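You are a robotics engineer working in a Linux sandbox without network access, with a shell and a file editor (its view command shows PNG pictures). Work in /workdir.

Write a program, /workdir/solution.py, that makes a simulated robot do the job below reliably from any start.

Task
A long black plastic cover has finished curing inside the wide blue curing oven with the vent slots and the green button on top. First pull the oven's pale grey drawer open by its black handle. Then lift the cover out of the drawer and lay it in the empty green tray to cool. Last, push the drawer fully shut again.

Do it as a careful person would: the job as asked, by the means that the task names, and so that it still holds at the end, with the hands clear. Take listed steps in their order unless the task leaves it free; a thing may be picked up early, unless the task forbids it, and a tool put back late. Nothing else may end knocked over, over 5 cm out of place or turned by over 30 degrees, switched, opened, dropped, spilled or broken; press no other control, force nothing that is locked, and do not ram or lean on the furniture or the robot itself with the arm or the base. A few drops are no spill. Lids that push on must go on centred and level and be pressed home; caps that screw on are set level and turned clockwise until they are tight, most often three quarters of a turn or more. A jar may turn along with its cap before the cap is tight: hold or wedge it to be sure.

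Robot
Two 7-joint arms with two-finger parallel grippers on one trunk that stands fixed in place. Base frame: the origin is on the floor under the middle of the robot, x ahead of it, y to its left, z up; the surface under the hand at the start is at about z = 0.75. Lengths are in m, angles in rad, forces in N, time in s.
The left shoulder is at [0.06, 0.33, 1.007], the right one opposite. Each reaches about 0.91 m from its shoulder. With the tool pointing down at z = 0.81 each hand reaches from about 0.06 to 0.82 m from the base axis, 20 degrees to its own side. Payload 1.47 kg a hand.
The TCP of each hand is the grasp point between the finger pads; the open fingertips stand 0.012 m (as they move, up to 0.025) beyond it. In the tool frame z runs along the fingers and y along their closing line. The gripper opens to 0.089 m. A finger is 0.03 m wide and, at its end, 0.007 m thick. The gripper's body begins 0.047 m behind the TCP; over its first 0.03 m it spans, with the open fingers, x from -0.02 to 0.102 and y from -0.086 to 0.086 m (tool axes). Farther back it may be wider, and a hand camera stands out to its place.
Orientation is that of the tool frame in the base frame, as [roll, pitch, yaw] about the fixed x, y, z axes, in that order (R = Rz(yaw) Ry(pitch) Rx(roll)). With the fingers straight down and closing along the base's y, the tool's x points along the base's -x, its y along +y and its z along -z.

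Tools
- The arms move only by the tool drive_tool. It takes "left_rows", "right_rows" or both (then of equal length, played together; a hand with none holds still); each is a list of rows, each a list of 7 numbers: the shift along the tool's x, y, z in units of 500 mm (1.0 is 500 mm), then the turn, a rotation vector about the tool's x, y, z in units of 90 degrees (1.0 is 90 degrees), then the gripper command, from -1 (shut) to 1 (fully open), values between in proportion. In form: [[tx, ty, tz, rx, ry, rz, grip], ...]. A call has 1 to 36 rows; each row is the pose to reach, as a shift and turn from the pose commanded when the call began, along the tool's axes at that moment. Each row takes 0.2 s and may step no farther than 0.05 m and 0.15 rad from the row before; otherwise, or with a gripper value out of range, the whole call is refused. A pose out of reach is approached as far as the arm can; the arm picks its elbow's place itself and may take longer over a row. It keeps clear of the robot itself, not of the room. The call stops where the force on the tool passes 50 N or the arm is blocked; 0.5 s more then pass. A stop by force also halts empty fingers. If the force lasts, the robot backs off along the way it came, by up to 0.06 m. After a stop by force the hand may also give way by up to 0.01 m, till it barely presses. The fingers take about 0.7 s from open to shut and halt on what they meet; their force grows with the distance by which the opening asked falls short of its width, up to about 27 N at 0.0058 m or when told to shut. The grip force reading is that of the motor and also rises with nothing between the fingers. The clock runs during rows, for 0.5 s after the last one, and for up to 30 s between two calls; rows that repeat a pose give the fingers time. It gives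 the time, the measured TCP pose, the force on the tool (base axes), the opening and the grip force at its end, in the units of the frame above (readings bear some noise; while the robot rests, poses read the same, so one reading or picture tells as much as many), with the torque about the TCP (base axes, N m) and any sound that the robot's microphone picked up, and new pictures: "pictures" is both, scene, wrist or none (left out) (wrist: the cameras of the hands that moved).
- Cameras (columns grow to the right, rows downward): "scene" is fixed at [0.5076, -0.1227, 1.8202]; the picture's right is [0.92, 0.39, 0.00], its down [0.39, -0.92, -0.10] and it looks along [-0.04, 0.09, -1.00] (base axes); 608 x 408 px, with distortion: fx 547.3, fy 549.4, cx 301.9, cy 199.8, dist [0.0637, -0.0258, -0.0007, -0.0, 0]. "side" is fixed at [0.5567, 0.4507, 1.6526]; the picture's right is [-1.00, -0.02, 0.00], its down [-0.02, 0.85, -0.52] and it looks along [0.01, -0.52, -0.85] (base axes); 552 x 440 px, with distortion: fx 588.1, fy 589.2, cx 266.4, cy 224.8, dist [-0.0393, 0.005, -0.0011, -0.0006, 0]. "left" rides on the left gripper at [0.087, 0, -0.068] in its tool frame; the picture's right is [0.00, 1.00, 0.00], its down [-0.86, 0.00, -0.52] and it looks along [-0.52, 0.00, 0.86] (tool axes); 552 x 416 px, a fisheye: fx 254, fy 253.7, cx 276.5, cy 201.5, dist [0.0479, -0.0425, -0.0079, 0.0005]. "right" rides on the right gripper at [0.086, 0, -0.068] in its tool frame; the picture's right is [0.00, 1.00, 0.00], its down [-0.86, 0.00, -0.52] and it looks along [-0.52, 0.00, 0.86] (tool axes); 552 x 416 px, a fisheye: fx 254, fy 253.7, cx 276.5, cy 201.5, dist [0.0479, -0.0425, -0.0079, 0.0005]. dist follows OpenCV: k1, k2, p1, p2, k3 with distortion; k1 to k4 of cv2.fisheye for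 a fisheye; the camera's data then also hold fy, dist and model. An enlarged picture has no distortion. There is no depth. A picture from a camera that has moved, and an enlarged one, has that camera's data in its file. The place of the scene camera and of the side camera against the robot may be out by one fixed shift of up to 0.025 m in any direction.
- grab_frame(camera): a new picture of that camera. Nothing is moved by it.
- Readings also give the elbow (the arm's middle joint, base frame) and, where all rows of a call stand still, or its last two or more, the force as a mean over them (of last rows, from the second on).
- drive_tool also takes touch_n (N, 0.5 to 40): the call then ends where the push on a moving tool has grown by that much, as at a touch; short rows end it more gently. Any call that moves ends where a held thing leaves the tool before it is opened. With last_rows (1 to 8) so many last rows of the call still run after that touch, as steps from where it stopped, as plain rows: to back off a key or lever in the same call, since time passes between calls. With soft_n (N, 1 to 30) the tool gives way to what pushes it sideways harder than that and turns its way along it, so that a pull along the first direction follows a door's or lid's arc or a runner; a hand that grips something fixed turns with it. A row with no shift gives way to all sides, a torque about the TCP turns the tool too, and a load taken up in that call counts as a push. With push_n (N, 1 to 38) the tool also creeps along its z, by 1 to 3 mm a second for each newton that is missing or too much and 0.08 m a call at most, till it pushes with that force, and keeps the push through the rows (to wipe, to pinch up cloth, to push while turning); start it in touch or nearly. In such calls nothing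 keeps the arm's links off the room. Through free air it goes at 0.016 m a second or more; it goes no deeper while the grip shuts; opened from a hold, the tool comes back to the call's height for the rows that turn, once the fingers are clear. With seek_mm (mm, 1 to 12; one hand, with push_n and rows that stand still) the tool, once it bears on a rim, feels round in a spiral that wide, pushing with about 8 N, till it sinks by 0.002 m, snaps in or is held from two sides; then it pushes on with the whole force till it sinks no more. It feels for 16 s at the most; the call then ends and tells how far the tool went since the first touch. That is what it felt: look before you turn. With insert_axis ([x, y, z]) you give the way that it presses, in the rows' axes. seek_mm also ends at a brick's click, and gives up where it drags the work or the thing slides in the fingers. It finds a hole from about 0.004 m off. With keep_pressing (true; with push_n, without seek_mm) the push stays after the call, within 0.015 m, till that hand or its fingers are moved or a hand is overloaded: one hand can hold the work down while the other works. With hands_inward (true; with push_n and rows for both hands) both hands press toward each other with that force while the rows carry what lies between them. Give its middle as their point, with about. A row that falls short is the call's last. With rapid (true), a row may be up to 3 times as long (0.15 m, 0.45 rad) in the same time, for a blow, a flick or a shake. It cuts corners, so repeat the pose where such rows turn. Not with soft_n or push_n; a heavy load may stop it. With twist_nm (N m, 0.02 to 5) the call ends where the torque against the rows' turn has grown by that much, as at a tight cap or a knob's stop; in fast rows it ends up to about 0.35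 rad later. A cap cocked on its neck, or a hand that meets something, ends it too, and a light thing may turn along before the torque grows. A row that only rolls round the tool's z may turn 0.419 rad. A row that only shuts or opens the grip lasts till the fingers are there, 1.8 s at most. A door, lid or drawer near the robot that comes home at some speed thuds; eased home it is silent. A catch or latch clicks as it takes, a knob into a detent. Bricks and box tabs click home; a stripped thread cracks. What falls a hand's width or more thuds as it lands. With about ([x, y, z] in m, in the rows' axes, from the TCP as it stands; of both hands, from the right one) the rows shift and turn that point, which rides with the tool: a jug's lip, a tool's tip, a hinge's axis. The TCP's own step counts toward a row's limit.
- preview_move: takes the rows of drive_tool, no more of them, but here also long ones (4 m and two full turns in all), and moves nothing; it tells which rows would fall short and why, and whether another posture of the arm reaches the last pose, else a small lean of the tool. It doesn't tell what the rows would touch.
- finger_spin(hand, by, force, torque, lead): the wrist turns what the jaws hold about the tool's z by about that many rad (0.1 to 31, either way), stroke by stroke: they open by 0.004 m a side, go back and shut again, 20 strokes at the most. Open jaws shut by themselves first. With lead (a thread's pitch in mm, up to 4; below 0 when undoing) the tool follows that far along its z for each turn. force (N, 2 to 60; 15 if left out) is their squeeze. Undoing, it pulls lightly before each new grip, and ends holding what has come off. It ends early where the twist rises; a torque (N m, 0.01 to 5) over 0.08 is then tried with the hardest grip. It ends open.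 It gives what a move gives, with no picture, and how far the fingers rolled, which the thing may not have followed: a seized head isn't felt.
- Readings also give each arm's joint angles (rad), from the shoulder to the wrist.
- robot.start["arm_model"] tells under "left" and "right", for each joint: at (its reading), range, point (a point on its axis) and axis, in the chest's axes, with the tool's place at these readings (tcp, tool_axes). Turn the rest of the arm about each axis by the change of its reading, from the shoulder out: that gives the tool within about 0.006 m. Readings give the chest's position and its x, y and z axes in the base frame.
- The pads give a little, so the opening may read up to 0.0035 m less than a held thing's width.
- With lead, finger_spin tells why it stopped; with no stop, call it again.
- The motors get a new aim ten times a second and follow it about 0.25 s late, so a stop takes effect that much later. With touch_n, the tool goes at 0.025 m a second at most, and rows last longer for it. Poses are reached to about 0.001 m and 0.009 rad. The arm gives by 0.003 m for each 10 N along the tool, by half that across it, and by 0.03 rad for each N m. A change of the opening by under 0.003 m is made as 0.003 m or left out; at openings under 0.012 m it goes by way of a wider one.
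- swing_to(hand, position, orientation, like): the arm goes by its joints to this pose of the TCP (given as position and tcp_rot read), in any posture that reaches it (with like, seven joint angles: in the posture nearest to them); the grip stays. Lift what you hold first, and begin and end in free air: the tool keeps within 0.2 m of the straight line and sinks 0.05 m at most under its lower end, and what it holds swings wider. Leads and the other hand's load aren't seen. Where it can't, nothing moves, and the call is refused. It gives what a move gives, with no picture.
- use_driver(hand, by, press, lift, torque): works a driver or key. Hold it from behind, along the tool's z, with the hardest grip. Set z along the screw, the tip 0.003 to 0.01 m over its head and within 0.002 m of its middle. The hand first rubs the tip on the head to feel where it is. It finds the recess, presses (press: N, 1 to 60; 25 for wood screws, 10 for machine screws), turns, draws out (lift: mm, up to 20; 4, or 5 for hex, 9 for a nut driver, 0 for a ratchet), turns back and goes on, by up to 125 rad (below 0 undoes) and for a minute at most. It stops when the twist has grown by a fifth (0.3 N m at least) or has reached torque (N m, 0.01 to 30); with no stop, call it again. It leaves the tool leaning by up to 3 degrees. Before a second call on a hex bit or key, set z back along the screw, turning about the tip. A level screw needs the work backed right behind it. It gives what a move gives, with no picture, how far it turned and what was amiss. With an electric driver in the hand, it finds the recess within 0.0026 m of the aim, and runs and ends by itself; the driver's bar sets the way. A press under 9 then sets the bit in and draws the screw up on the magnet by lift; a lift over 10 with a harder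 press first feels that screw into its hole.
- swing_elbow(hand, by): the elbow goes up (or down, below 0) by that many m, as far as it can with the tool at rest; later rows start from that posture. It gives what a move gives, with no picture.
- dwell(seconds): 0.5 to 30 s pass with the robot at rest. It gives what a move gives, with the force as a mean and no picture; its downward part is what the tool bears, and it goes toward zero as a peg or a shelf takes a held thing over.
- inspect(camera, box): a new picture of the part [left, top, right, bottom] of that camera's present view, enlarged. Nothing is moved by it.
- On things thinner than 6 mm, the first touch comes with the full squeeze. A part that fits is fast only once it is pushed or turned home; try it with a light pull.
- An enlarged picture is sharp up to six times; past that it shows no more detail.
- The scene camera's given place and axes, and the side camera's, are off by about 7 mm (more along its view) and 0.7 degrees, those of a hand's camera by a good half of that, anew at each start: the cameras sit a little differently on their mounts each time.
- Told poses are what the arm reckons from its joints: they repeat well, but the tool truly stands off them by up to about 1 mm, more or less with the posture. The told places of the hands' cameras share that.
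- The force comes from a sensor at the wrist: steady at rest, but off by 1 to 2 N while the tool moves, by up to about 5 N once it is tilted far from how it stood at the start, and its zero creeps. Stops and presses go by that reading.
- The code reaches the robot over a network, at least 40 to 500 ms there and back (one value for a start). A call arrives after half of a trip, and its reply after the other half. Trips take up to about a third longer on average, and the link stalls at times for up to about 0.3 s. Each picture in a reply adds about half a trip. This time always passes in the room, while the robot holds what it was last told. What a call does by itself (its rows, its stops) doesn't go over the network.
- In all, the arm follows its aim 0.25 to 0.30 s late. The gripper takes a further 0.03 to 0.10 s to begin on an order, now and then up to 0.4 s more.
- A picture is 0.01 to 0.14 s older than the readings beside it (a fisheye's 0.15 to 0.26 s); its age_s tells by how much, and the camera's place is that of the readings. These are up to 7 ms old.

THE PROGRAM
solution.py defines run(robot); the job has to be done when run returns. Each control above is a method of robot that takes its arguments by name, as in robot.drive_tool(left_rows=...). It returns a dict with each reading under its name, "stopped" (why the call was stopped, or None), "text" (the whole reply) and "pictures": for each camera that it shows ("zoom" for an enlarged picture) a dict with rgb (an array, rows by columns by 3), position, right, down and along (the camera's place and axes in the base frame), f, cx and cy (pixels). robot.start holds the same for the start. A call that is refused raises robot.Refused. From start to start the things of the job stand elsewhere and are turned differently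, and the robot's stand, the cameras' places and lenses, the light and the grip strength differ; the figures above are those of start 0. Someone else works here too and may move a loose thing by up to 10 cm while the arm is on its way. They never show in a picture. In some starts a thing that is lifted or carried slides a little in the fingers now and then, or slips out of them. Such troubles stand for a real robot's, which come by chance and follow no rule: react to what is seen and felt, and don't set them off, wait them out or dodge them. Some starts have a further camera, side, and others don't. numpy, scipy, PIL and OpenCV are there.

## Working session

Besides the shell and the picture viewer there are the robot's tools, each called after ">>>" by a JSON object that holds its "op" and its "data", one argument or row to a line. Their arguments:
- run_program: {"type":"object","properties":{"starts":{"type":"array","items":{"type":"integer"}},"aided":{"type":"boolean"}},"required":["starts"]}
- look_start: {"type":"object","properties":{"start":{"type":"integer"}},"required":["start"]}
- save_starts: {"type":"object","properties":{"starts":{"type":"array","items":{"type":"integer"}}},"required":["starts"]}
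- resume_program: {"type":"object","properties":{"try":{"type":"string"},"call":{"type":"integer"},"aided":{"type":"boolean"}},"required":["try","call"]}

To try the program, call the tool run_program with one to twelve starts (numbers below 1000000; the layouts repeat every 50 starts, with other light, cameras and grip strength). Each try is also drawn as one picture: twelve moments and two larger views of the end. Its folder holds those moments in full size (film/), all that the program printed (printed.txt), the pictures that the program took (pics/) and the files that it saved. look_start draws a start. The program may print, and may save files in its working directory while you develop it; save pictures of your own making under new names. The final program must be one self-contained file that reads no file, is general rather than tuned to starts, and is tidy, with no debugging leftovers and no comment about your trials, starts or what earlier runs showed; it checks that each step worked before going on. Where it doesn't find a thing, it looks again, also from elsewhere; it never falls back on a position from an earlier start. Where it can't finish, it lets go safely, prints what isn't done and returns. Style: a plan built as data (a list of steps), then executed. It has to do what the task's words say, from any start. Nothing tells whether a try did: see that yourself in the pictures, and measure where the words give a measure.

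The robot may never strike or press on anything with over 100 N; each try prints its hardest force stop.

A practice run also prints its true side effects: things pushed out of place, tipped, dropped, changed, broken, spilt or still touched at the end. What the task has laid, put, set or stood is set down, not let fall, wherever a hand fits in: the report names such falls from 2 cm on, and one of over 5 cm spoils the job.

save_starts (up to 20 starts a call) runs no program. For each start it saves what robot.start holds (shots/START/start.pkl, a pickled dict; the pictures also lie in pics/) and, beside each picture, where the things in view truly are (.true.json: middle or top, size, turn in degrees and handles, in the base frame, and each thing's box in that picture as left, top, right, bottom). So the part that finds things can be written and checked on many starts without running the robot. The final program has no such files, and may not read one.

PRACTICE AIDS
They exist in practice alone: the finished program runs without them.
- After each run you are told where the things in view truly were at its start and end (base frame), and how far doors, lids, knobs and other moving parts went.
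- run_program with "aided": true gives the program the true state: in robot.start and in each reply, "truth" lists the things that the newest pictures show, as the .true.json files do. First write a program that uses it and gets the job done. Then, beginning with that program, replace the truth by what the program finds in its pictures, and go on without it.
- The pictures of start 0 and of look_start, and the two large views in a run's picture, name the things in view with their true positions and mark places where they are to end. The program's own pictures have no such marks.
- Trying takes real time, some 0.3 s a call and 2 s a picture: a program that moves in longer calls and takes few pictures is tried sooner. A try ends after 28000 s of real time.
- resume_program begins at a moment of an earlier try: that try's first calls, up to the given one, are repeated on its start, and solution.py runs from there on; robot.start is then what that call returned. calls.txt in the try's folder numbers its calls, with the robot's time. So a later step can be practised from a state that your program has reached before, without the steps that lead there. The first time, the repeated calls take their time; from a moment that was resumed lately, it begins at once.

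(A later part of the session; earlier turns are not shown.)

>>> {"op": "run_program", "data": {
  "starts": [2,3,4,7,8,9,10,11,12,13,15,19],
  "aided": true
}}

```text
start 2: the program ran to its end; ended at 89 s after 33 calls; force stops 0; side effects: none; picture: runs/006_start2/film.png
truly, at the start (base frame, m): curing box drawer middle [0.888, -0.07, 0.784], slid to 0.0 (shut 0.0, open 0.17); black yoke cover middle [0.925, -0.082, 0.78], turned -74.0 degrees; green pass tray top [0.332, 0.1, 0.754], turned 0.0 degrees; lamp head middle [0.542, -0.15, 0.778], turned -82.0 degrees; lamp head middle [0.552, -0.225, 0.778], turned -100.0 degrees; driver board middle [0.364, -0.19, 0.762], turned -88.0 degrees; board brush middle [0.522, 0.08, 0.767], turned -90.0 degrees; sponge middle [0.517, -0.045, 0.765]; green pass tray middle [0.332, 0.1, 0.765], turned 0.0 degrees; alcohol pad middle [0.588, 0.05, 0.757], turned -90.0 degrees; white-dot hub bearing middle [0.69, 0.265, 0.775], slid to 0.0 (shut 0.0, open 0.007); white-dot spindle hub middle [0.69, 0.265, 0.761], turned -90.0 degrees; white spacer middle [0.728, 0.212, 0.768], turned -90.0 degrees; yellow-dot hub bearing middle [0.695, 0.325, 0.775], slid to 0.0 (shut 0.0, open 0.007); yellow-dot spindle hub middle [0.695, 0.325, 0.761], turned -90.0 degrees; white spacer middle [0.749, 0.249, 0.768], turned -90.0 degrees
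truly, at the end (base frame, m): curing box drawer middle [0.888, -0.07, 0.784], slid to 0.0 (shut 0.0, open 0.17); black yoke cover middle [0.333, 0.099, 0.765], turned -90.0 degrees; green pass tray top [0.332, 0.1, 0.754], turned 0.0 degrees; lamp head middle [0.552, -0.225, 0.778], turned -100.0 degrees; lamp head middle [0.542, -0.15, 0.778], turned -82.0 degrees; sponge middle [0.517, -0.045, 0.765]; driver board middle [0.364, -0.19, 0.762], turned -88.0 degrees; lamp head middle [0.575, 0.495, 0.778], turned -84.0 degrees; lamp head middle [0.57, 0.565, 0.778], turned -84.0 degrees; alcohol pad middle [0.588, 0.05, 0.757], turned -90.0 degrees; curing box start button middle [0.89, -0.19, 0.88], slid to -0.0 (shut 0.0, open 0.004); board brush middle [0.522, 0.08, 0.767], turned -90.0 degrees; lamp head middle [0.665, 0.485, 0.778], turned -87.0 degrees; motor pinion middle [0.568, 0.675, 0.782], turned to -0.0 degrees (shut 0.0, open 360.0); lamp head middle [0.66, 0.56, 0.778], turned -101.0 degrees; stepper motor middle [0.578, 0.672, 0.765], turned -104.0 degrees
truly, parts that move: curing box drawer slides from 0 (shut) to 170 (open) mm: 0 at the start, 0 to 170 on the way, 0 at the end; white-dot hub bearing slides from 0 (shut) to 7 (open) mm: 0 at the start, 0 to 0 on the way, 0 at the end; yellow-dot hub bearing slides from 0 (shut) to 7 (open) mm: 0 at the start, 0 to 0 on the way, 0 at the end; motor pinion turns from 0 (shut) to 360 (open) degrees: -0 at the start, -0 to -0 on the way, -0 at the end; red-dot hub bearing slides from 0 (shut) to 7 (open) mm: 0 at the start, 0 to 0 on the way, 0 at the end; curing box start button slides from 0 (shut) to 4 (open) mm: -0 at the start, -0 to -0 on the way, -0 at the end

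start 3: the program ran to its end; ended at 91 s after 33 calls; force stops 0; side effects: none; picture: runs/006_start3/film.png
truly, at the start (base frame, m): curing box drawer middle [0.888, -0.02, 0.784], slid to 0.0 (shut 0.0, open 0.17); black yoke cover middle [0.941, -0.01, 0.78], turned 121.0 degrees; green pass tray top [0.314, 0.15, 0.754], turned 0.0 degrees; lamp head middle [0.534, -0.175, 0.778], turned -100.0 degrees; lamp head middle [0.524, -0.1, 0.778], turned -82.0 degrees; board brush middle [0.504, 0.13, 0.767], turned -90.0 degrees; driver board middle [0.346, -0.14, 0.762], turned -88.0 degrees; green pass tray middle [0.314, 0.15, 0.765], turned 0.0 degrees; sponge middle [0.499, 0.005, 0.765]; alcohol pad middle [0.57, 0.1, 0.757], turned -90.0 degrees; white-dot hub bearing middle [0.69, 0.315, 0.775], slid to 0.0 (shut 0.0, open 0.007); white-dot spindle hub middle [0.69, 0.315, 0.761], turned -90.0 degrees; yellow-dot hub bearing middle [0.695, 0.375, 0.775], slid to 0.0 (shut 0.0, open 0.007); white spacer middle [0.728, 0.262, 0.768], turned -90.0 degrees; yellow-dot spindle hub middle [0.695, 0.375, 0.761], turned -90.0 degrees
truly, at the end (base frame, m): curing box drawer middle [0.888, -0.02, 0.784], slid to 0.0 (shut 0.0, open 0.17); black yoke cover middle [0.315, 0.151, 0.765], turned 90.0 degrees; green pass tray top [0.314, 0.15, 0.754], turned 0.0 degrees; lamp head middle [0.534, -0.175, 0.778], turned -100.0 degrees; lamp head middle [0.524, -0.1, 0.778], turned -82.0 degrees; sponge middle [0.499, 0.005, 0.765]; lamp head middle [0.575, 0.545, 0.778], turned -84.0 degrees; driver board middle [0.346, -0.14, 0.762], turned -88.0 degrees; lamp head middle [0.57, 0.615, 0.778], turned -84.0 degrees; curing box start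 button middle [0.89, -0.14, 0.88], slid to -0.0 (shut 0.0, open 0.004); lamp head middle [0.665, 0.535, 0.778], turned -87.0 degrees; red-dot hub bearing middle [0.69, 0.435, 0.775], slid to 0.0 (shut 0.0, open 0.007); alcohol pad middle [0.57, 0.1, 0.757], turned -90.0 degrees; lamp head middle [0.66, 0.61, 0.778], turned -101.0 degrees; yellow-dot hub bearing middle [0.695, 0.375, 0.775], slid to 0.0 (shut 0.0, open 0.007); red-dot spindle hub middle [0.69, 0.435, 0.761], turned -90.0 degrees
truly, parts that move: curing box drawer slides from 0 (shut) to 170 (open) mm: 0 at the start, 0 to 170 on the way, 0 at the end; white-dot hub bearing slides from 0 (shut) to 7 (open) mm: 0 at the start, 0 to 0 on the way, 0 at the end; yellow-dot hub bearing slides from 0 (shut) to 7 (open) mm: 0 at the start, 0 to 0 on the way, 0 at the end; red-dot hub bearing slides from 0 (shut) to 7 (open) mm: 0 at the start, 0 to 0 on the way, 0 at the end; motor pinion turns from 0 (shut) to 360 (open) degrees: -0 at the start, -0 to -0 on the way, -0 at the end; curing box start button slides from 0 (shut) to 4 (open) mm: -0 at the start, -0 to -0 on the way, -0 at the end

start 4: the program ran to its end; ended at 83 s after 33 calls; force stops 0; side effects: none; picture: runs/006_start4/film.png
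truly, at the start (base frame, m): curing box drawer middle [0.888, -0.07, 0.784], slid to 0.0 (shut 0.0, open 0.17); black yoke cover middle [0.918, -0.057, 0.78], turned -85.0 degrees; green pass tray top [0.314, 0.1, 0.754], turned 0.0 degrees; lamp head middle [0.534, -0.225, 0.778], turned -100.0 degrees; lamp head middle [0.524, -0.15, 0.778], turned -82.0 degrees; board brush middle [0.504, 0.08, 0.767], turned -90.0 degrees; green pass tray middle [0.314, 0.1, 0.765], turned 0.0 degrees; alcohol pad middle [0.57, 0.05, 0.757], turned -90.0 degrees; sponge middle [0.499, -0.045, 0.765]; driver board middle [0.346, -0.19, 0.762], turned -88.0 degrees; curing box start button middle [0.89, -0.19, 0.88], slid to -0.0 (shut 0.0, open 0.004); white-dot hub bearing middle [0.69, 0.265, 0.775], slid to 0.0 (shut 0.0, open 0.007); white-dot spindle hub middle [0.69, 0.265, 0.761], turned -90.0 degrees; white spacer middle [0.728, 0.212, 0.768], turned -90.0 degrees; yellow-dot hub bearing middle [0.695, 0.325, 0.775], slid to 0.0 (shut 0.0, open 0.007); yellow-dot spindle hub middle [0.695, 0.325, 0.761], turned -90.0 degrees
truly, at the end (base frame, m): curing box drawer middle [0.888, -0.07, 0.784], slid to 0.0 (shut 0.0, open 0.17); black yoke cover middle [0.314, 0.099, 0.765], turned -90.0 degrees; green pass tray top [0.314, 0.1, 0.754], turned 0.0 degrees; lamp head middle [0.534, -0.225, 0.778], turned -100.0 degrees; lamp head middle [0.524, -0.15, 0.778], turned -82.0 degrees; sponge middle [0.499, -0.045, 0.765]; lamp head middle [0.575, 0.495, 0.778], turned -84.0 degrees; driver board middle [0.346, -0.19, 0.762], turned -88.0 degrees; lamp head middle [0.57, 0.565, 0.778], turned -84.0 degrees; alcohol pad middle [0.57, 0.05, 0.757], turned -90.0 degrees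; curing box start button middle [0.89, -0.19, 0.88], slid to -0.0 (shut 0.0, open 0.004); board brush middle [0.504, 0.08, 0.767], turned -90.0 degrees; lamp head middle [0.665, 0.485, 0.778], turned -87.0 degrees; motor pinion middle [0.568, 0.675, 0.782], turned to -0.0 degrees (shut 0.0, open 360.0); lamp head middle [0.66, 0.56, 0.778], turned -101.0 degrees; stepper motor middle [0.578, 0.672, 0.765], turned -104.0 degrees
truly, parts that move: curing box drawer slides from 0 (shut) to 170 (open) mm: 0 at the start, 0 to 170 on the way, 0 at the end; curing box start button slides from 0 (shut) to 4 (open) mm: -0 at the start, -0 to -0 on the way, -0 at the end; white-dot hub bearing slides from 0 (shut) to 7 (open) mm: 0 at the start, 0 to 0 on the way, 0 at the end; yellow-dot hub bearing slides from 0 (shut) to 7 (open) mm: 0 at the start, 0 to 0 on the way, 0 at the end; motor pinion turns from 0 (shut) to 360 (open) degrees: -0 at the start, -0 to -0 on the way, -0 at the end; red-dot hub bearing slides from 0 (shut) to 7 (open) mm: 0 at the start, 0 to 0 on the way, 0 at the end; press ram slides from 0 (shut) to 50 (open) mm: 0 at the start, 0 to 0 on the way, 0 at the end

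start 7: the program ran to its end; ended at 73 s after 33 calls; force stops 0; side effects: none; picture: runs/006_start7/film.png
truly, at the start (base frame, m): curing box drawer middle [0.838, -0.02, 0.784], slid to 0.0 (shut 0.0, open 0.17); black yoke cover middle [0.868, 0.027, 0.78], turned 77.0 degrees; green pass tray top [0.32, 0.188, 0.754], turned 0.0 degrees; lamp head middle [0.53, -0.062, 0.778], turned -82.0 degrees; lamp head middle [0.54, -0.137, 0.778], turned -100.0 degrees; driver board middle [0.352, -0.102, 0.762], turned -88.0 degrees; sponge middle [0.505, 0.043, 0.765]; green pass tray middle [0.32, 0.188, 0.765], turned 0.0 degrees; board brush middle [0.51, 0.168, 0.767], turned -90.0 degrees; alcohol pad middle [0.576, 0.138, 0.757], turned -90.0 degrees; white-dot hub bearing middle [0.64, 0.315, 0.775], slid to 0.0 (shut 0.0, open 0.007); white-dot spindle hub middle [0.64, 0.315, 0.761], turned -90.0 degrees; yellow-dot hub bearing middle [0.645, 0.375, 0.775], slid to 0.0 (shut 0.0, open 0.007); white spacer middle [0.678, 0.262, 0.768], turned -90.0 degrees; curing box start button middle [0.84, -0.14, 0.88], slid to -0.0 (shut 0.0, open 0.004); yellow-dot spindle hub middle [0.645, 0.375, 0.761], turned -90.0 degrees
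truly, at the end (base frame, m): curing box drawer middle [0.838, -0.02, 0.784], slid to 0.0 (shut 0.0, open 0.17); black yoke cover middle [0.321, 0.189, 0.765], turned 90.0 degrees; green pass tray top [0.32, 0.188, 0.754], turned 0.0 degrees; lamp head middle [0.54, -0.137, 0.778], turned -100.0 degrees; lamp head middle [0.531, -0.064, 0.778], turned -84.0 degrees; lamp head middle [0.525, 0.545, 0.778], turned -84.0 degrees; curing box start button middle [0.84, -0.14, 0.88], slid to -0.0 (shut 0.0, open 0.004); lamp head middle [0.52, 0.615, 0.778], turned -84.0 degrees; driver board middle [0.352, -0.102, 0.762], turned -88.0 degrees; sponge middle [0.505, 0.043, 0.765]; lamp head middle [0.615, 0.535, 0.778], turned -87.0 degrees; red-dot hub bearing middle [0.64, 0.435, 0.775], slid to 0.0 (shut 0.0, open 0.007); yellow-dot hub bearing middle [0.645, 0.375, 0.775], slid to 0.0 (shut 0.0, open 0.007); red-dot spindle hub middle [0.64, 0.435, 0.761], turned -90.0 degrees; lamp head middle [0.61, 0.61, 0.778], turned -101.0 degrees; yellow-dot spindle hub middle [0.645, 0.375, 0.761], turned -90.0 degrees
truly, parts that move: curing box drawer slides from 0 (shut) to 170 (open) mm: 0 at the start, 0 to 170 on the way, 0 at the end; white-dot hub bearing slides from 0 (shut) to 7 (open) mm: 0 at the start, 0 to 0 on the way, 0 at the end; yellow-dot hub bearing slides from 0 (shut) to 7 (open) mm: 0 at the start, 0 to 0 on the way, 0 at the end; curing box start button slides from 0 (shut) to 4 (open) mm: -0 at the start, -0 to -0 on the way, -0 at the end; red-dot hub bearing slides from 0 (shut) to 7 (open) mm: 0 at the start, 0 to 0 on the way, 0 at the end; press ram slides from 0 (shut) to 50 (open) mm: 0 at the start, 0 to 0 on the way, 0 at the end

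start 8: the program crashed; ended at 42 s after 18 calls; force stops 0; side effects: yoke is still touched; picture: runs/006_start8/film.png
truly, at the start (base frame, m): curing box drawer middle [0.888, -0.02, 0.784], slid to 0.0 (shut 0.0, open 0.17); black yoke cover middle [0.913, -0.042, 0.78], turned -85.0 degrees; green pass tray top [0.341, 0.15, 0.754], turned 0.0 degrees; white-dot hub bearing middle [0.69, 0.315, 0.775], slid to 0.0 (shut 0.0, open 0.007); yellow-dot hub bearing middle [0.695, 0.375, 0.775], slid to 0.0 (shut 0.0, open 0.007); white-dot spindle hub middle [0.69, 0.315, 0.761], turned -90.0 degrees; yellow-dot spindle hub middle [0.695, 0.375, 0.761], turned -90.0 degrees; press ram middle [0.85, 0.33, 0.915], slid to 0.0 (shut 0.0, open 0.05); red-dot hub bearing middle [0.69, 0.435, 0.775], slid to 0.0 (shut 0.0, open 0.007); white spacer middle [0.728, 0.262, 0.768], turned -90.0 degrees; white spacer middle [0.737, 0.341, 0.768], turned -90.0 degrees; white spacer middle [0.749, 0.299, 0.768], turned -90.0 degrees; red-dot spindle hub middle [0.69, 0.435, 0.761], turned -90.0 degrees; board brush middle [0.531, 0.13, 0.767], turned -90.0 degrees; white spacer middle [0.733, 0.402, 0.768], turned -90.0 degrees; white spacer middle [0.758, 0.364, 0.768], turned -90.0 degrees
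truly, at the end (base frame, m): curing box drawer middle [0.719, -0.02, 0.784], slid to 0.1694 (shut 0.0, open 0.17); black yoke cover middle [0.734, -0.043, 0.886], turned -85.0 degrees; green pass tray top [0.341, 0.15, 0.754], turned 0.0 degrees; curing box start button middle [0.89, -0.14, 0.88], slid to -0.0 (shut 0.0, open 0.004); lamp head middle [0.551, -0.1, 0.778], turned -82.0 degrees; lamp head middle [0.561, -0.175, 0.778], turned -100.0 degrees; alcohol pad middle [0.597, 0.1, 0.757], turned -90.0 degrees; sponge middle [0.526, 0.005, 0.765]; lid middle [0.815, 0.215, 0.791], turned -90.0 degrees; parts tub middle [0.815, 0.215, 0.771], turned -90.0 degrees; board brush middle [0.531, 0.13, 0.767], turned -90.0 degrees; lamp head middle [0.575, 0.545, 0.778], turned -84.0 degrees; white spacer middle [0.728, 0.262, 0.768], turned -90.0 degrees; lamp head middle [0.57, 0.615, 0.778], turned -84.0 degrees; white spacer middle [0.749, 0.299, 0.768], turned -90.0 degrees; lamp head middle [0.665, 0.535, 0.778], turned -87.0 degrees
truly, parts that move: curing box drawer slides from 0 (shut) to 170 (open) mm: 0 at the start, 0 to 170 on the way, 169.4 at the end; white-dot hub bearing slides from 0 (shut) to 7 (open) mm: 0 at the start, 0 to 0 on the way, 0 at the end; yellow-dot hub bearing slides from 0 (shut) to 7 (open) mm: 0 at the start, 0 to 0 on the way, 0 at the end; press ram slides from 0 (shut) to 50 (open) mm: 0 at the start, 0 to 0 on the way, 0 at the end; red-dot hub bearing slides from 0 (shut) to 7 (open) mm: 0 at the start, 0 to 0 on the way, 0 at the end; motor pinion turns from 0 (shut) to 360 (open) degrees: -0 at the start, -0 to -0 on the way, -0 at the end; curing box start button slides from 0 (shut) to 4 (open) mm: -0 at the start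, -0 to -0 on the way, -0 at the end
Traceback (most recent call last):
  File "solution.py", line 118, in run
    T=np.array(K['green pass tray']['centre'])
               ~^^^^^^^^^^^^^^^^^^^
KeyError: 'green pass tray'

start 9: the program ran to its end; ended at 88 s after 33 calls; force stops 0; side effects: none; picture: runs/006_start9/film.png
truly, at the start (base frame, m): curing box drawer middle [0.838, -0.07, 0.784], slid to 0.0 (shut 0.0, open 0.17); black yoke cover middle [0.91, -0.027, 0.78], turned -97.0 degrees; green pass tray top [0.32, 0.06, 0.754], turned 0.0 degrees; lamp head middle [0.54, -0.265, 0.778], turned -100.0 degrees; lamp head middle [0.53, -0.19, 0.778], turned -82.0 degrees; curing box start button middle [0.84, -0.19, 0.88], slid to -0.0 (shut 0.0, open 0.004); sponge middle [0.505, -0.085, 0.765]; driver board middle [0.352, -0.23, 0.762], turned -88.0 degrees; board brush middle [0.51, 0.04, 0.767], turned -90.0 degrees; green pass tray middle [0.32, 0.06, 0.765], turned 0.0 degrees; white-dot hub bearing middle [0.64, 0.265, 0.775], slid to 0.0 (shut 0.0, open 0.007); alcohol pad middle [0.576, 0.01, 0.757], turned -90.0 degrees; white-dot spindle hub middle [0.64, 0.265, 0.761], turned -90.0 degrees; yellow-dot hub bearing middle [0.645, 0.325, 0.775], slid to 0.0 (shut 0.0, open 0.007); white spacer middle [0.678, 0.212, 0.768], turned -90.0 degrees; yellow-dot spindle hub middle [0.645, 0.325, 0.761], turned -90.0 degrees
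truly, at the end (base frame, m): curing box drawer middle [0.838, -0.07, 0.784], slid to -0.0 (shut 0.0, open 0.17); black yoke cover middle [0.319, 0.061, 0.765], turned -90.0 degrees; green pass tray top [0.32, 0.06, 0.754], turned 0.0 degrees; lamp head middle [0.53, -0.19, 0.778], turned -82.0 degrees; lamp head middle [0.54, -0.265, 0.778], turned -100.0 degrees; sponge middle [0.505, -0.085, 0.765]; lamp head middle [0.525, 0.495, 0.778], turned -84.0 degrees; lamp head middle [0.52, 0.565, 0.778], turned -84.0 degrees; curing box start button middle [0.84, -0.19, 0.88], slid to -0.0 (shut 0.0, open 0.004); driver board middle [0.352, -0.23, 0.762], turned -88.0 degrees; alcohol pad middle [0.576, 0.01, 0.757], turned -90.0 degrees; board brush middle [0.51, 0.04, 0.767], turned -90.0 degrees; lamp head middle [0.615, 0.485, 0.778], turned -87.0 degrees; lamp head middle [0.61, 0.56, 0.778], turned -101.0 degrees; motor pinion middle [0.518, 0.675, 0.782], turned to -0.0 degrees (shut 0.0, open 360.0); red-dot hub bearing middle [0.64, 0.385, 0.775], slid to 0.0 (shut 0.0, open 0.007)
truly, parts that move: curing box drawer slides from 0 (shut) to 170 (open) mm: 0 at the start, 0 to 170 on the way, -0 at the end; curing box start button slides from 0 (shut) to 4 (open) mm: -0 at the start, -0 to -0 on the way, -0 at the end; white-dot hub bearing slides from 0 (shut) to 7 (open) mm: 0 at the start, 0 to 0 on the way, 0 at the end; yellow-dot hub bearing slides from 0 (shut) to 7 (open) mm: 0 at the start, 0 to 0 on the way, 0 at the end; motor pinion turns from 0 (shut) to 360 (open) degrees: -0 at the start, -0 to -0 on the way, -0 at the end; red-dot hub bearing slides from 0 (shut) to 7 (open) mm: 0 at the start, 0 to 0 on the way, 0 at the end; press ram slides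 from 0 (shut) to 50 (open) mm: 0 at the start, 0 to 0 on the way, 0 at the end

start 10: the program ran to its end; ended at 75 s after 33 calls; force stops 0; side effects: none; picture: runs/006_start10/film.png
truly, at the start (base frame, m): curing box drawer middle [0.838, -0.02, 0.784], slid to 0.0 (shut 0.0, open 0.17); black yoke cover middle [0.853, -0.068, 0.78], turned 97.0 degrees; green pass tray top [0.32, 0.182, 0.754], turned 0.0 degrees; lamp head middle [0.54, -0.143, 0.778], turned -100.0 degrees; lamp head middle [0.53, -0.068, 0.778], turned -82.0 degrees; board brush middle [0.51, 0.162, 0.767], turned -90.0 degrees; driver board middle [0.352, -0.108, 0.762], turned -88.0 degrees; green pass tray middle [0.32, 0.182, 0.765], turned 0.0 degrees; alcohol pad middle [0.576, 0.132, 0.757], turned -90.0 degrees; sponge middle [0.505, 0.037, 0.765]; white-dot hub bearing middle [0.64, 0.315, 0.775], slid to 0.0 (shut 0.0, open 0.007); white-dot spindle hub middle [0.64, 0.315, 0.761], turned -90.0 degrees; white spacer middle [0.678, 0.262, 0.768], turned -90.0 degrees; yellow-dot hub bearing middle [0.645, 0.375, 0.775], slid to 0.0 (shut 0.0, open 0.007); yellow-dot spindle hub middle [0.645, 0.375, 0.761], turned -90.0 degrees; white spacer middle [0.699, 0.299, 0.768], turned -90.0 degrees
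truly, at the end (base frame, m): curing box drawer middle [0.838, -0.02, 0.784], slid to 0.0 (shut 0.0, open 0.17); black yoke cover middle [0.315, 0.183, 0.765], turned 90.0 degrees; green pass tray top [0.32, 0.182, 0.754], turned 0.0 degrees; lamp head middle [0.54, -0.143, 0.778], turned -100.0 degrees; lamp head middle [0.53, -0.068, 0.778], turned -82.0 degrees; lamp head middle [0.525, 0.545, 0.778], turned -84.0 degrees; curing box start button middle [0.84, -0.14, 0.88], slid to -0.0 (shut 0.0, open 0.004); lamp head middle [0.52, 0.615, 0.778], turned -84.0 degrees; driver board middle [0.352, -0.108, 0.762], turned -88.0 degrees; sponge middle [0.505, 0.037, 0.765]; lamp head middle [0.615, 0.535, 0.778], turned -87.0 degrees; red-dot hub bearing middle [0.64, 0.435, 0.775], slid to 0.0 (shut 0.0, open 0.007); yellow-dot hub bearing middle [0.645, 0.375, 0.775], slid to 0.0 (shut 0.0, open 0.007); red-dot spindle hub middle [0.64, 0.435, 0.761], turned -90.0 degrees; lamp head middle [0.61, 0.61, 0.778], turned -101.0 degrees; yellow-dot spindle hub middle [0.645, 0.375, 0.761], turned -90.0 degrees
truly, parts that move: curing box drawer slides from 0 (shut) to 170 (open) mm: 0 at the start, 0 to 170 on the way, 0 at the end; white-dot hub bearing slides from 0 (shut) to 7 (open) mm: 0 at the start, 0 to 0 on the way, 0 at the end; yellow-dot hub bearing slides from 0 (shut) to 7 (open) mm: 0 at the start, 0 to 0 on the way, 0 at the end; red-dot hub bearing slides from 0 (shut) to 7 (open) mm: 0 at the start, 0 to 0 on the way, 0 at the end; curing box start button slides from 0 (shut) to 4 (open) mm: -0 at the start, -0 to -0 on the way, -0 at the end

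start 11: the program ran to its end; ended at 83 s after 33 calls; force stops 0; side effects: none; picture: runs/006_start11/film.png
truly, at the start (base frame, m): curing box drawer middle [0.838, -0.07, 0.784], slid to 0.0 (shut 0.0, open 0.17); black yoke cover middle [0.895, -0.039, 0.78], turned 75.0 degrees; green pass tray top [0.283, 0.1, 0.754], turned 0.0 degrees; lamp head middle [0.503, -0.225, 0.778], turned -100.0 degrees; lamp head middle [0.493, -0.15, 0.778], turned -82.0 degrees; board brush middle [0.473, 0.08, 0.767], turned -90.0 degrees; sponge middle [0.468, -0.045, 0.765]; alcohol pad middle [0.539, 0.05, 0.757], turned -90.0 degrees; driver board middle [0.315, -0.19, 0.762], turned -88.0 degrees; green pass tray middle [0.283, 0.1, 0.765], turned 0.0 degrees; white-dot hub bearing middle [0.64, 0.265, 0.775], slid to 0.0 (shut 0.0, open 0.007); white-dot spindle hub middle [0.64, 0.265, 0.761], turned -90.0 degrees; white spacer middle [0.678, 0.212, 0.768], turned -90.0 degrees; curing box start button middle [0.84, -0.19, 0.88], slid to -0.0 (shut 0.0, open 0.004); yellow-dot hub bearing middle [0.645, 0.325, 0.775], slid to 0.0 (shut 0.0, open 0.007); white spacer middle [0.699, 0.249, 0.768], turned -90.0 degrees
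truly, at the end (base frame, m): curing box drawer middle [0.838, -0.07, 0.784], slid to 0.0 (shut 0.0, open 0.17); black yoke cover middle [0.282, 0.101, 0.765], turned 90.0 degrees; green pass tray top [0.283, 0.1, 0.754], turned 0.0 degrees; lamp head middle [0.503, -0.225, 0.778], turned -100.0 degrees; lamp head middle [0.493, -0.15, 0.778], turned -82.0 degrees; lamp head middle [0.525, 0.495, 0.778], turned -84.0 degrees; sponge middle [0.468, -0.045, 0.765]; lamp head middle [0.52, 0.565, 0.778], turned -84.0 degrees; curing box start button middle [0.84, -0.19, 0.88], slid to -0.0 (shut 0.0, open 0.004); lamp head middle [0.615, 0.485, 0.778], turned -87.0 degrees; driver board middle [0.315, -0.19, 0.762], turned -88.0 degrees; lamp head middle [0.61, 0.56, 0.778], turned -101.0 degrees; alcohol pad middle [0.539, 0.05, 0.757], turned -90.0 degrees; motor pinion middle [0.518, 0.675, 0.782], turned to -0.0 degrees (shut 0.0, open 360.0); red-dot hub bearing middle [0.64, 0.385, 0.775], slid to 0.0 (shut 0.0, open 0.007); stepper motor middle [0.528, 0.672, 0.765], turned -104.0 degrees
truly, parts that move: curing box drawer slides from 0 (shut) to 170 (open) mm: 0 at the start, 0 to 170 on the way, 0 at the end; white-dot hub bearing slides from 0 (shut) to 7 (open) mm: 0 at the start, 0 to 0 on the way, 0 at the end; curing box start button slides from 0 (shut) to 4 (open) mm: -0 at the start, -0 to -0 on the way, -0 at the end; yellow-dot hub bearing slides from 0 (shut) to 7 (open) mm: 0 at the start, 0 to 0 on the way, 0 at the end; motor pinion turns from 0 (shut) to 360 (open) degrees: -0 at the start, -0 to -0 on the way, -0 at the end; red-dot hub bearing slides from 0 (shut) to 7 (open) mm: 0 at the start, 0 to 0 on the way, 0 at the end; press ram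 slides from 0 (shut) to 50 (open) mm: 0 at the start, 0 to 0 on the way, 0 at the end

start 12: the program ran to its end; ended at 75 s after 33 calls; force stops 0; side effects: none; picture: runs/006_start12/film.png
truly, at the start (base frame, m): curing box drawer middle [0.938, -0.12, 0.784], slid to 0.0 (shut 0.0, open 0.17); black yoke cover middle [0.993, -0.151, 0.78], turned 78.0 degrees; green pass tray top [0.42, 0.004, 0.754], turned 0.0 degrees; lamp head middle [0.64, -0.321, 0.778], turned -100.0 degrees; lamp head middle [0.63, -0.246, 0.778], turned -82.0 degrees; driver board middle [0.452, -0.286, 0.762], turned -88.0 degrees; sponge middle [0.605, -0.141, 0.765]; green pass tray middle [0.42, 0.004, 0.765], turned 0.0 degrees; board brush middle [0.61, -0.016, 0.767], turned -90.0 degrees; alcohol pad middle [0.676, -0.046, 0.757], turned -90.0 degrees; white-dot hub bearing middle [0.74, 0.215, 0.775], slid to 0.0 (shut 0.0, open 0.007); curing box start button middle [0.94, -0.24, 0.88], slid to -0.0 (shut 0.0, open 0.004); white-dot spindle hub middle [0.74, 0.215, 0.761], turned -90.0 degrees; yellow-dot hub bearing middle [0.745, 0.275, 0.775], slid to 0.0 (shut 0.0, open 0.007); white spacer middle [0.778, 0.162, 0.768], turned -90.0 degrees; yellow-dot spindle hub middle [0.745, 0.275, 0.761], turned -90.0 degrees
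truly, at the end (base frame, m): curing box drawer middle [0.938, -0.12, 0.784], slid to 0.0 (shut 0.0, open 0.17); black yoke cover middle [0.422, 0.004, 0.765], turned 90.0 degrees; green pass tray top [0.42, 0.004, 0.754], turned 0.0 degrees; lamp head middle [0.63, -0.246, 0.778], turned -82.0 degrees; sponge middle [0.605, -0.141, 0.765]; lamp head middle [0.64, -0.321, 0.778], turned -100.0 degrees; driver board middle [0.452, -0.286, 0.762], turned -88.0 degrees; board brush middle [0.61, -0.016, 0.767], turned -90.0 degrees; alcohol pad middle [0.676, -0.046, 0.757], turned -90.0 degrees; lamp head middle [0.625, 0.445, 0.778], turned -84.0 degrees; lamp head middle [0.62, 0.515, 0.778], turned -84.0 degrees; green pass tray middle [0.42, 0.004, 0.765], turned 0.0 degrees; motor pinion middle [0.618, 0.625, 0.782], turned to -0.0 degrees (shut 0.0, open 360.0); stepper motor middle [0.628, 0.623, 0.765], turned -104.0 degrees; curing box start button middle [0.94, -0.24, 0.88], slid to -0.0 (shut 0.0, open 0.004); lamp head middle [0.715, 0.435, 0.778], turned -87.0 degrees
truly, parts that move: curing box drawer slides from 0 (shut) to 170 (open) mm: 0 at the start, 0 to 170 on the way, 0 at the end; white-dot hub bearing slides from 0 (shut) to 7 (open) mm: 0 at the start, 0 to 0 on the way, 0 at the end; curing box start button slides from 0 (shut) to 4 (open) mm: -0 at the start, -0 to -0 on the way, -0 at the end; yellow-dot hub bearing slides from 0 (shut) to 7 (open) mm: 0 at the start, 0 to 0 on the way, 0 at the end; motor pinion turns from 0 (shut) to 360 (open) degrees: -0 at the start, -0 to -0 on the way, -0 at the end

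start 13: the program ran to its end; ended at 86 s after 33 calls; force stops 0; side effects: none; picture: runs/006_start13/film.png
truly, at the start (base frame, m): curing box drawer middle [0.838, -0.07, 0.784], slid to 0.0 (shut 0.0, open 0.17); green pass tray top [0.32, 0.052, 0.754], turned 0.0 degrees; lamp head middle [0.53, -0.198, 0.778], turned -82.0 degrees; driver board middle [0.352, -0.238, 0.762], turned -88.0 degrees; lamp head middle [0.54, -0.273, 0.778], turned -100.0 degrees; board brush middle [0.51, 0.032, 0.767], turned -90.0 degrees; sponge middle [0.505, -0.093, 0.765]; green pass tray middle [0.32, 0.052, 0.765], turned 0.0 degrees; white-dot hub bearing middle [0.64, 0.265, 0.775], slid to 0.0 (shut 0.0, open 0.007); alcohol pad middle [0.576, 0.002, 0.757], turned -90.0 degrees; white-dot spindle hub middle [0.64, 0.265, 0.761], turned -90.0 degrees; white spacer middle [0.678, 0.212, 0.768], turned -90.0 degrees; yellow-dot hub bearing middle [0.645, 0.325, 0.775], slid to 0.0 (shut 0.0, open 0.007); yellow-dot spindle hub middle [0.645, 0.325, 0.761], turned -90.0 degrees; white spacer middle [0.699, 0.249, 0.768], turned -90.0 degrees; white spacer middle [0.687, 0.291, 0.768], turned -90.0 degrees
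truly, at the end (base frame, m): curing box drawer middle [0.838, -0.07, 0.784], slid to 0.0001 (shut 0.0, open 0.17); black yoke cover middle [0.32, 0.052, 0.765], turned -90.0 degrees; green pass tray top [0.32, 0.052, 0.754], turned 0.0 degrees; lamp head middle [0.53, -0.198, 0.778], turned -82.0 degrees; lamp head middle [0.54, -0.273, 0.778], turned -100.0 degrees; sponge middle [0.505, -0.093, 0.765]; lamp head middle [0.525, 0.495, 0.778], turned -84.0 degrees; lamp head middle [0.52, 0.565, 0.778], turned -84.0 degrees; curing box start button middle [0.84, -0.19, 0.88], slid to -0.0 (shut 0.0, open 0.004); alcohol pad middle [0.576, 0.002, 0.757], turned -90.0 degrees; driver board middle [0.352, -0.238, 0.762], turned -88.0 degrees; board brush middle [0.51, 0.032, 0.767], turned -90.0 degrees; lamp head middle [0.615, 0.485, 0.778], turned -87.0 degrees; lamp head middle [0.61, 0.56, 0.778], turned -101.0 degrees; motor pinion middle [0.518, 0.675, 0.782], turned to -0.0 degrees (shut 0.0, open 360.0); red-dot hub bearing middle [0.64, 0.385, 0.775], slid to 0.0 (shut 0.0, open 0.007)
truly, parts that move: curing box drawer slides from 0 (shut) to 170 (open) mm: 0 at the start, 0 to 170 on the way, 0.1 at the end; white-dot hub bearing slides from 0 (shut) to 7 (open) mm: 0 at the start, 0 to 0 on the way, 0 at the end; yellow-dot hub bearing slides from 0 (shut) to 7 (open) mm: 0 at the start, 0 to 0 on the way, 0 at the end; motor pinion turns from 0 (shut) to 360 (open) degrees: -0 at the start, -0 to -0 on the way, -0 at the end; red-dot hub bearing slides from 0 (shut) to 7 (open) mm: 0 at the start, 0 to 0 on the way, 0 at the end; curing box start button slides from 0 (shut) to 4 (open) mm: -0 at the start, -0 to -0 on the way, -0 at the end

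start 15: the program ran to its end; ended at 79 s after 33 calls; force stops 0; side effects: none; picture: runs/006_start15/film.png
truly, at the start (base frame, m): curing box drawer middle [0.838, -0.12, 0.784], slid to 0.0 (shut 0.0, open 0.17); black yoke cover middle [0.898, -0.116, 0.78], turned -87.0 degrees; green pass tray top [0.32, 0.015, 0.754], turned 0.0 degrees; board brush middle [0.51, -0.005, 0.767], turned -90.0 degrees; lamp head middle [0.54, -0.31, 0.778], turned -100.0 degrees; lamp head middle [0.53, -0.235, 0.778], turned -82.0 degrees; white-dot hub bearing middle [0.64, 0.215, 0.775], slid to 0.0 (shut 0.0, open 0.007); alcohol pad middle [0.576, -0.035, 0.757], turned -90.0 degrees; white-dot spindle hub middle [0.64, 0.215, 0.761], turned -90.0 degrees; white spacer middle [0.678, 0.162, 0.768], turned -90.0 degrees; green pass tray middle [0.32, 0.015, 0.765], turned 0.0 degrees; yellow-dot hub bearing middle [0.645, 0.275, 0.775], slid to 0.0 (shut 0.0, open 0.007); driver board middle [0.352, -0.275, 0.762], turned -88.0 degrees; sponge middle [0.505, -0.13, 0.765]; white spacer middle [0.699, 0.199, 0.768], turned -90.0 degrees; yellow-dot spindle hub middle [0.645, 0.275, 0.761], turned -90.0 degrees
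truly, at the end (base frame, m): curing box drawer middle [0.838, -0.12, 0.784], slid to -0.0 (shut 0.0, open 0.17); black yoke cover middle [0.883, -0.114, 0.78], turned -88.0 degrees; green pass tray top [0.32, 0.015, 0.754], turned 0.0 degrees; lamp head middle [0.53, -0.235, 0.778], turned -82.0 degrees; lamp head middle [0.54, -0.31, 0.778], turned -100.0 degrees; sponge middle [0.505, -0.13, 0.765]; lamp head middle [0.525, 0.445, 0.778], turned -84.0 degrees; lamp head middle [0.52, 0.515, 0.778], turned -84.0 degrees; alcohol pad middle [0.576, -0.035, 0.757], turned -90.0 degrees; board brush middle [0.51, -0.005, 0.767], turned -90.0 degrees; curing box start button middle [0.84, -0.24, 0.88], slid to -0.0 (shut 0.0, open 0.004); motor pinion middle [0.518, 0.625, 0.782], turned to -0.0 degrees (shut 0.0, open 360.0); driver board middle [0.352, -0.275, 0.762], turned -88.0 degrees; lamp head middle [0.615, 0.435, 0.778], turned -87.0 degrees; lamp head middle [0.61, 0.51, 0.778], turned -101.0 degrees; stepper motor middle [0.528, 0.622, 0.765], turned -104.0 degrees
truly, parts that move: curing box drawer slides from 0 (shut) to 170 (open) mm: 0 at the start, 0 to 170 on the way, -0 at the end; white-dot hub bearing slides from 0 (shut) to 7 (open) mm: 0 at the start, 0 to 0 on the way, 0 at the end; yellow-dot hub bearing slides from 0 (shut) to 7 (open) mm: 0 at the start, 0 to 0 on the way, 0 at the end; motor pinion turns from 0 (shut) to 360 (open) degrees: -0 at the start, -0 to -0 on the way, -0 at the end; motor pinion turns from 0 (shut) to 360 (open) degrees: -0 at the start, -0 to -0 on the way, -0 at the end; red-dot hub bearing slides from 0 (shut) to 7 (open) mm: 0 at the start, 0 to 0 on the way, 0 at the end; curing box start button slides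 from 0 (shut) to 4 (open) mm: -0 at the start, -0 to -0 on the way, -0 at the end; motor pinion turns from 0 (shut) to 360 (open) degrees: -0 at the start, -0 to -0 on the way, -0 at the end

start 19: the program ran to its end; ended at 74 s after 33 calls; force stops 0; side effects: none; picture: runs/006_start19/film.png
truly, at the start (base frame, m): curing box drawer middle [0.888, -0.07, 0.784], slid to 0.0 (shut 0.0, open 0.17); black yoke cover middle [0.925, -0.07, 0.78], turned -90.0 degrees; green pass tray top [0.37, 0.061, 0.754], turned 0.0 degrees; driver board middle [0.402, -0.229, 0.762], turned -88.0 degrees; green pass tray middle [0.37, 0.061, 0.765], turned 0.0 degrees; board brush middle [0.56, 0.041, 0.767], turned -90.0 degrees; lamp head middle [0.58, -0.189, 0.778], turned -82.0 degrees; lamp head middle [0.59, -0.264, 0.778], turned -100.0 degrees; sponge middle [0.555, -0.084, 0.765]; white-dot hub bearing middle [0.69, 0.265, 0.775], slid to 0.0 (shut 0.0, open 0.007); alcohol pad middle [0.626, 0.011, 0.757], turned -90.0 degrees; white-dot spindle hub middle [0.69, 0.265, 0.761], turned -90.0 degrees; yellow-dot hub bearing middle [0.695, 0.325, 0.775], slid to 0.0 (shut 0.0, open 0.007); white spacer middle [0.728, 0.212, 0.768], turned -90.0 degrees; yellow-dot spindle hub middle [0.695, 0.325, 0.761], turned -90.0 degrees; red-dot hub bearing middle [0.69, 0.385, 0.775], slid to 0.0 (shut 0.0, open 0.007)
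truly, at the end (base frame, m): curing box drawer middle [0.888, -0.07, 0.784], slid to 0.0 (shut 0.0, open 0.17); black yoke cover middle [0.372, 0.062, 0.765], turned -90.0 degrees; green pass tray top [0.37, 0.061, 0.754], turned 0.0 degrees; lamp head middle [0.58, -0.189, 0.778], turned -82.0 degrees; lamp head middle [0.59, -0.264, 0.778], turned -100.0 degrees; sponge middle [0.555, -0.084, 0.765]; driver board middle [0.402, -0.229, 0.762], turned -88.0 degrees; lamp head middle [0.575, 0.495, 0.778], turned -84.0 degrees; lamp head middle [0.57, 0.565, 0.778], turned -84.0 degrees; alcohol pad middle [0.626, 0.011, 0.757], turned -90.0 degrees; board brush middle [0.56, 0.041, 0.767], turned -90.0 degrees; curing box start button middle [0.89, -0.19, 0.88], slid to -0.0 (shut 0.0, open 0.004); lamp head middle [0.665, 0.485, 0.778], turned -87.0 degrees; motor pinion middle [0.568, 0.675, 0.782], turned to -0.0 degrees (shut 0.0, open 360.0); lamp head middle [0.66, 0.56, 0.778], turned -101.0 degrees; stepper motor middle [0.578, 0.672, 0.765], turned -104.0 degrees
truly, parts that move: curing box drawer slides from 0 (shut) to 170 (open) mm: 0 at the start, 0 to 170 on the way, 0 at the end; white-dot hub bearing slides from 0 (shut) to 7 (open) mm: 0 at the start, 0 to 0 on the way, 0 at the end; yellow-dot hub bearing slides from 0 (shut) to 7 (open) mm: 0 at the start, 0 to 0 on the way, 0 at the end; red-dot hub bearing slides from 0 (shut) to 7 (open) mm: 0 at the start, 0 to 0 on the way, 0 at the end; motor pinion turns from 0 (shut) to 360 (open) degrees: -0 at the start, -0 to -0 on the way, -0 at the end; curing box start button slides from 0 (shut) to 4 (open) mm: -0 at the start, -0 to -0 on the way, -0 at the end; press ram slides from 0 (shut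) to 50 (open) mm: 0 at the start, 0 to 0 on the way, 0 at the end
```

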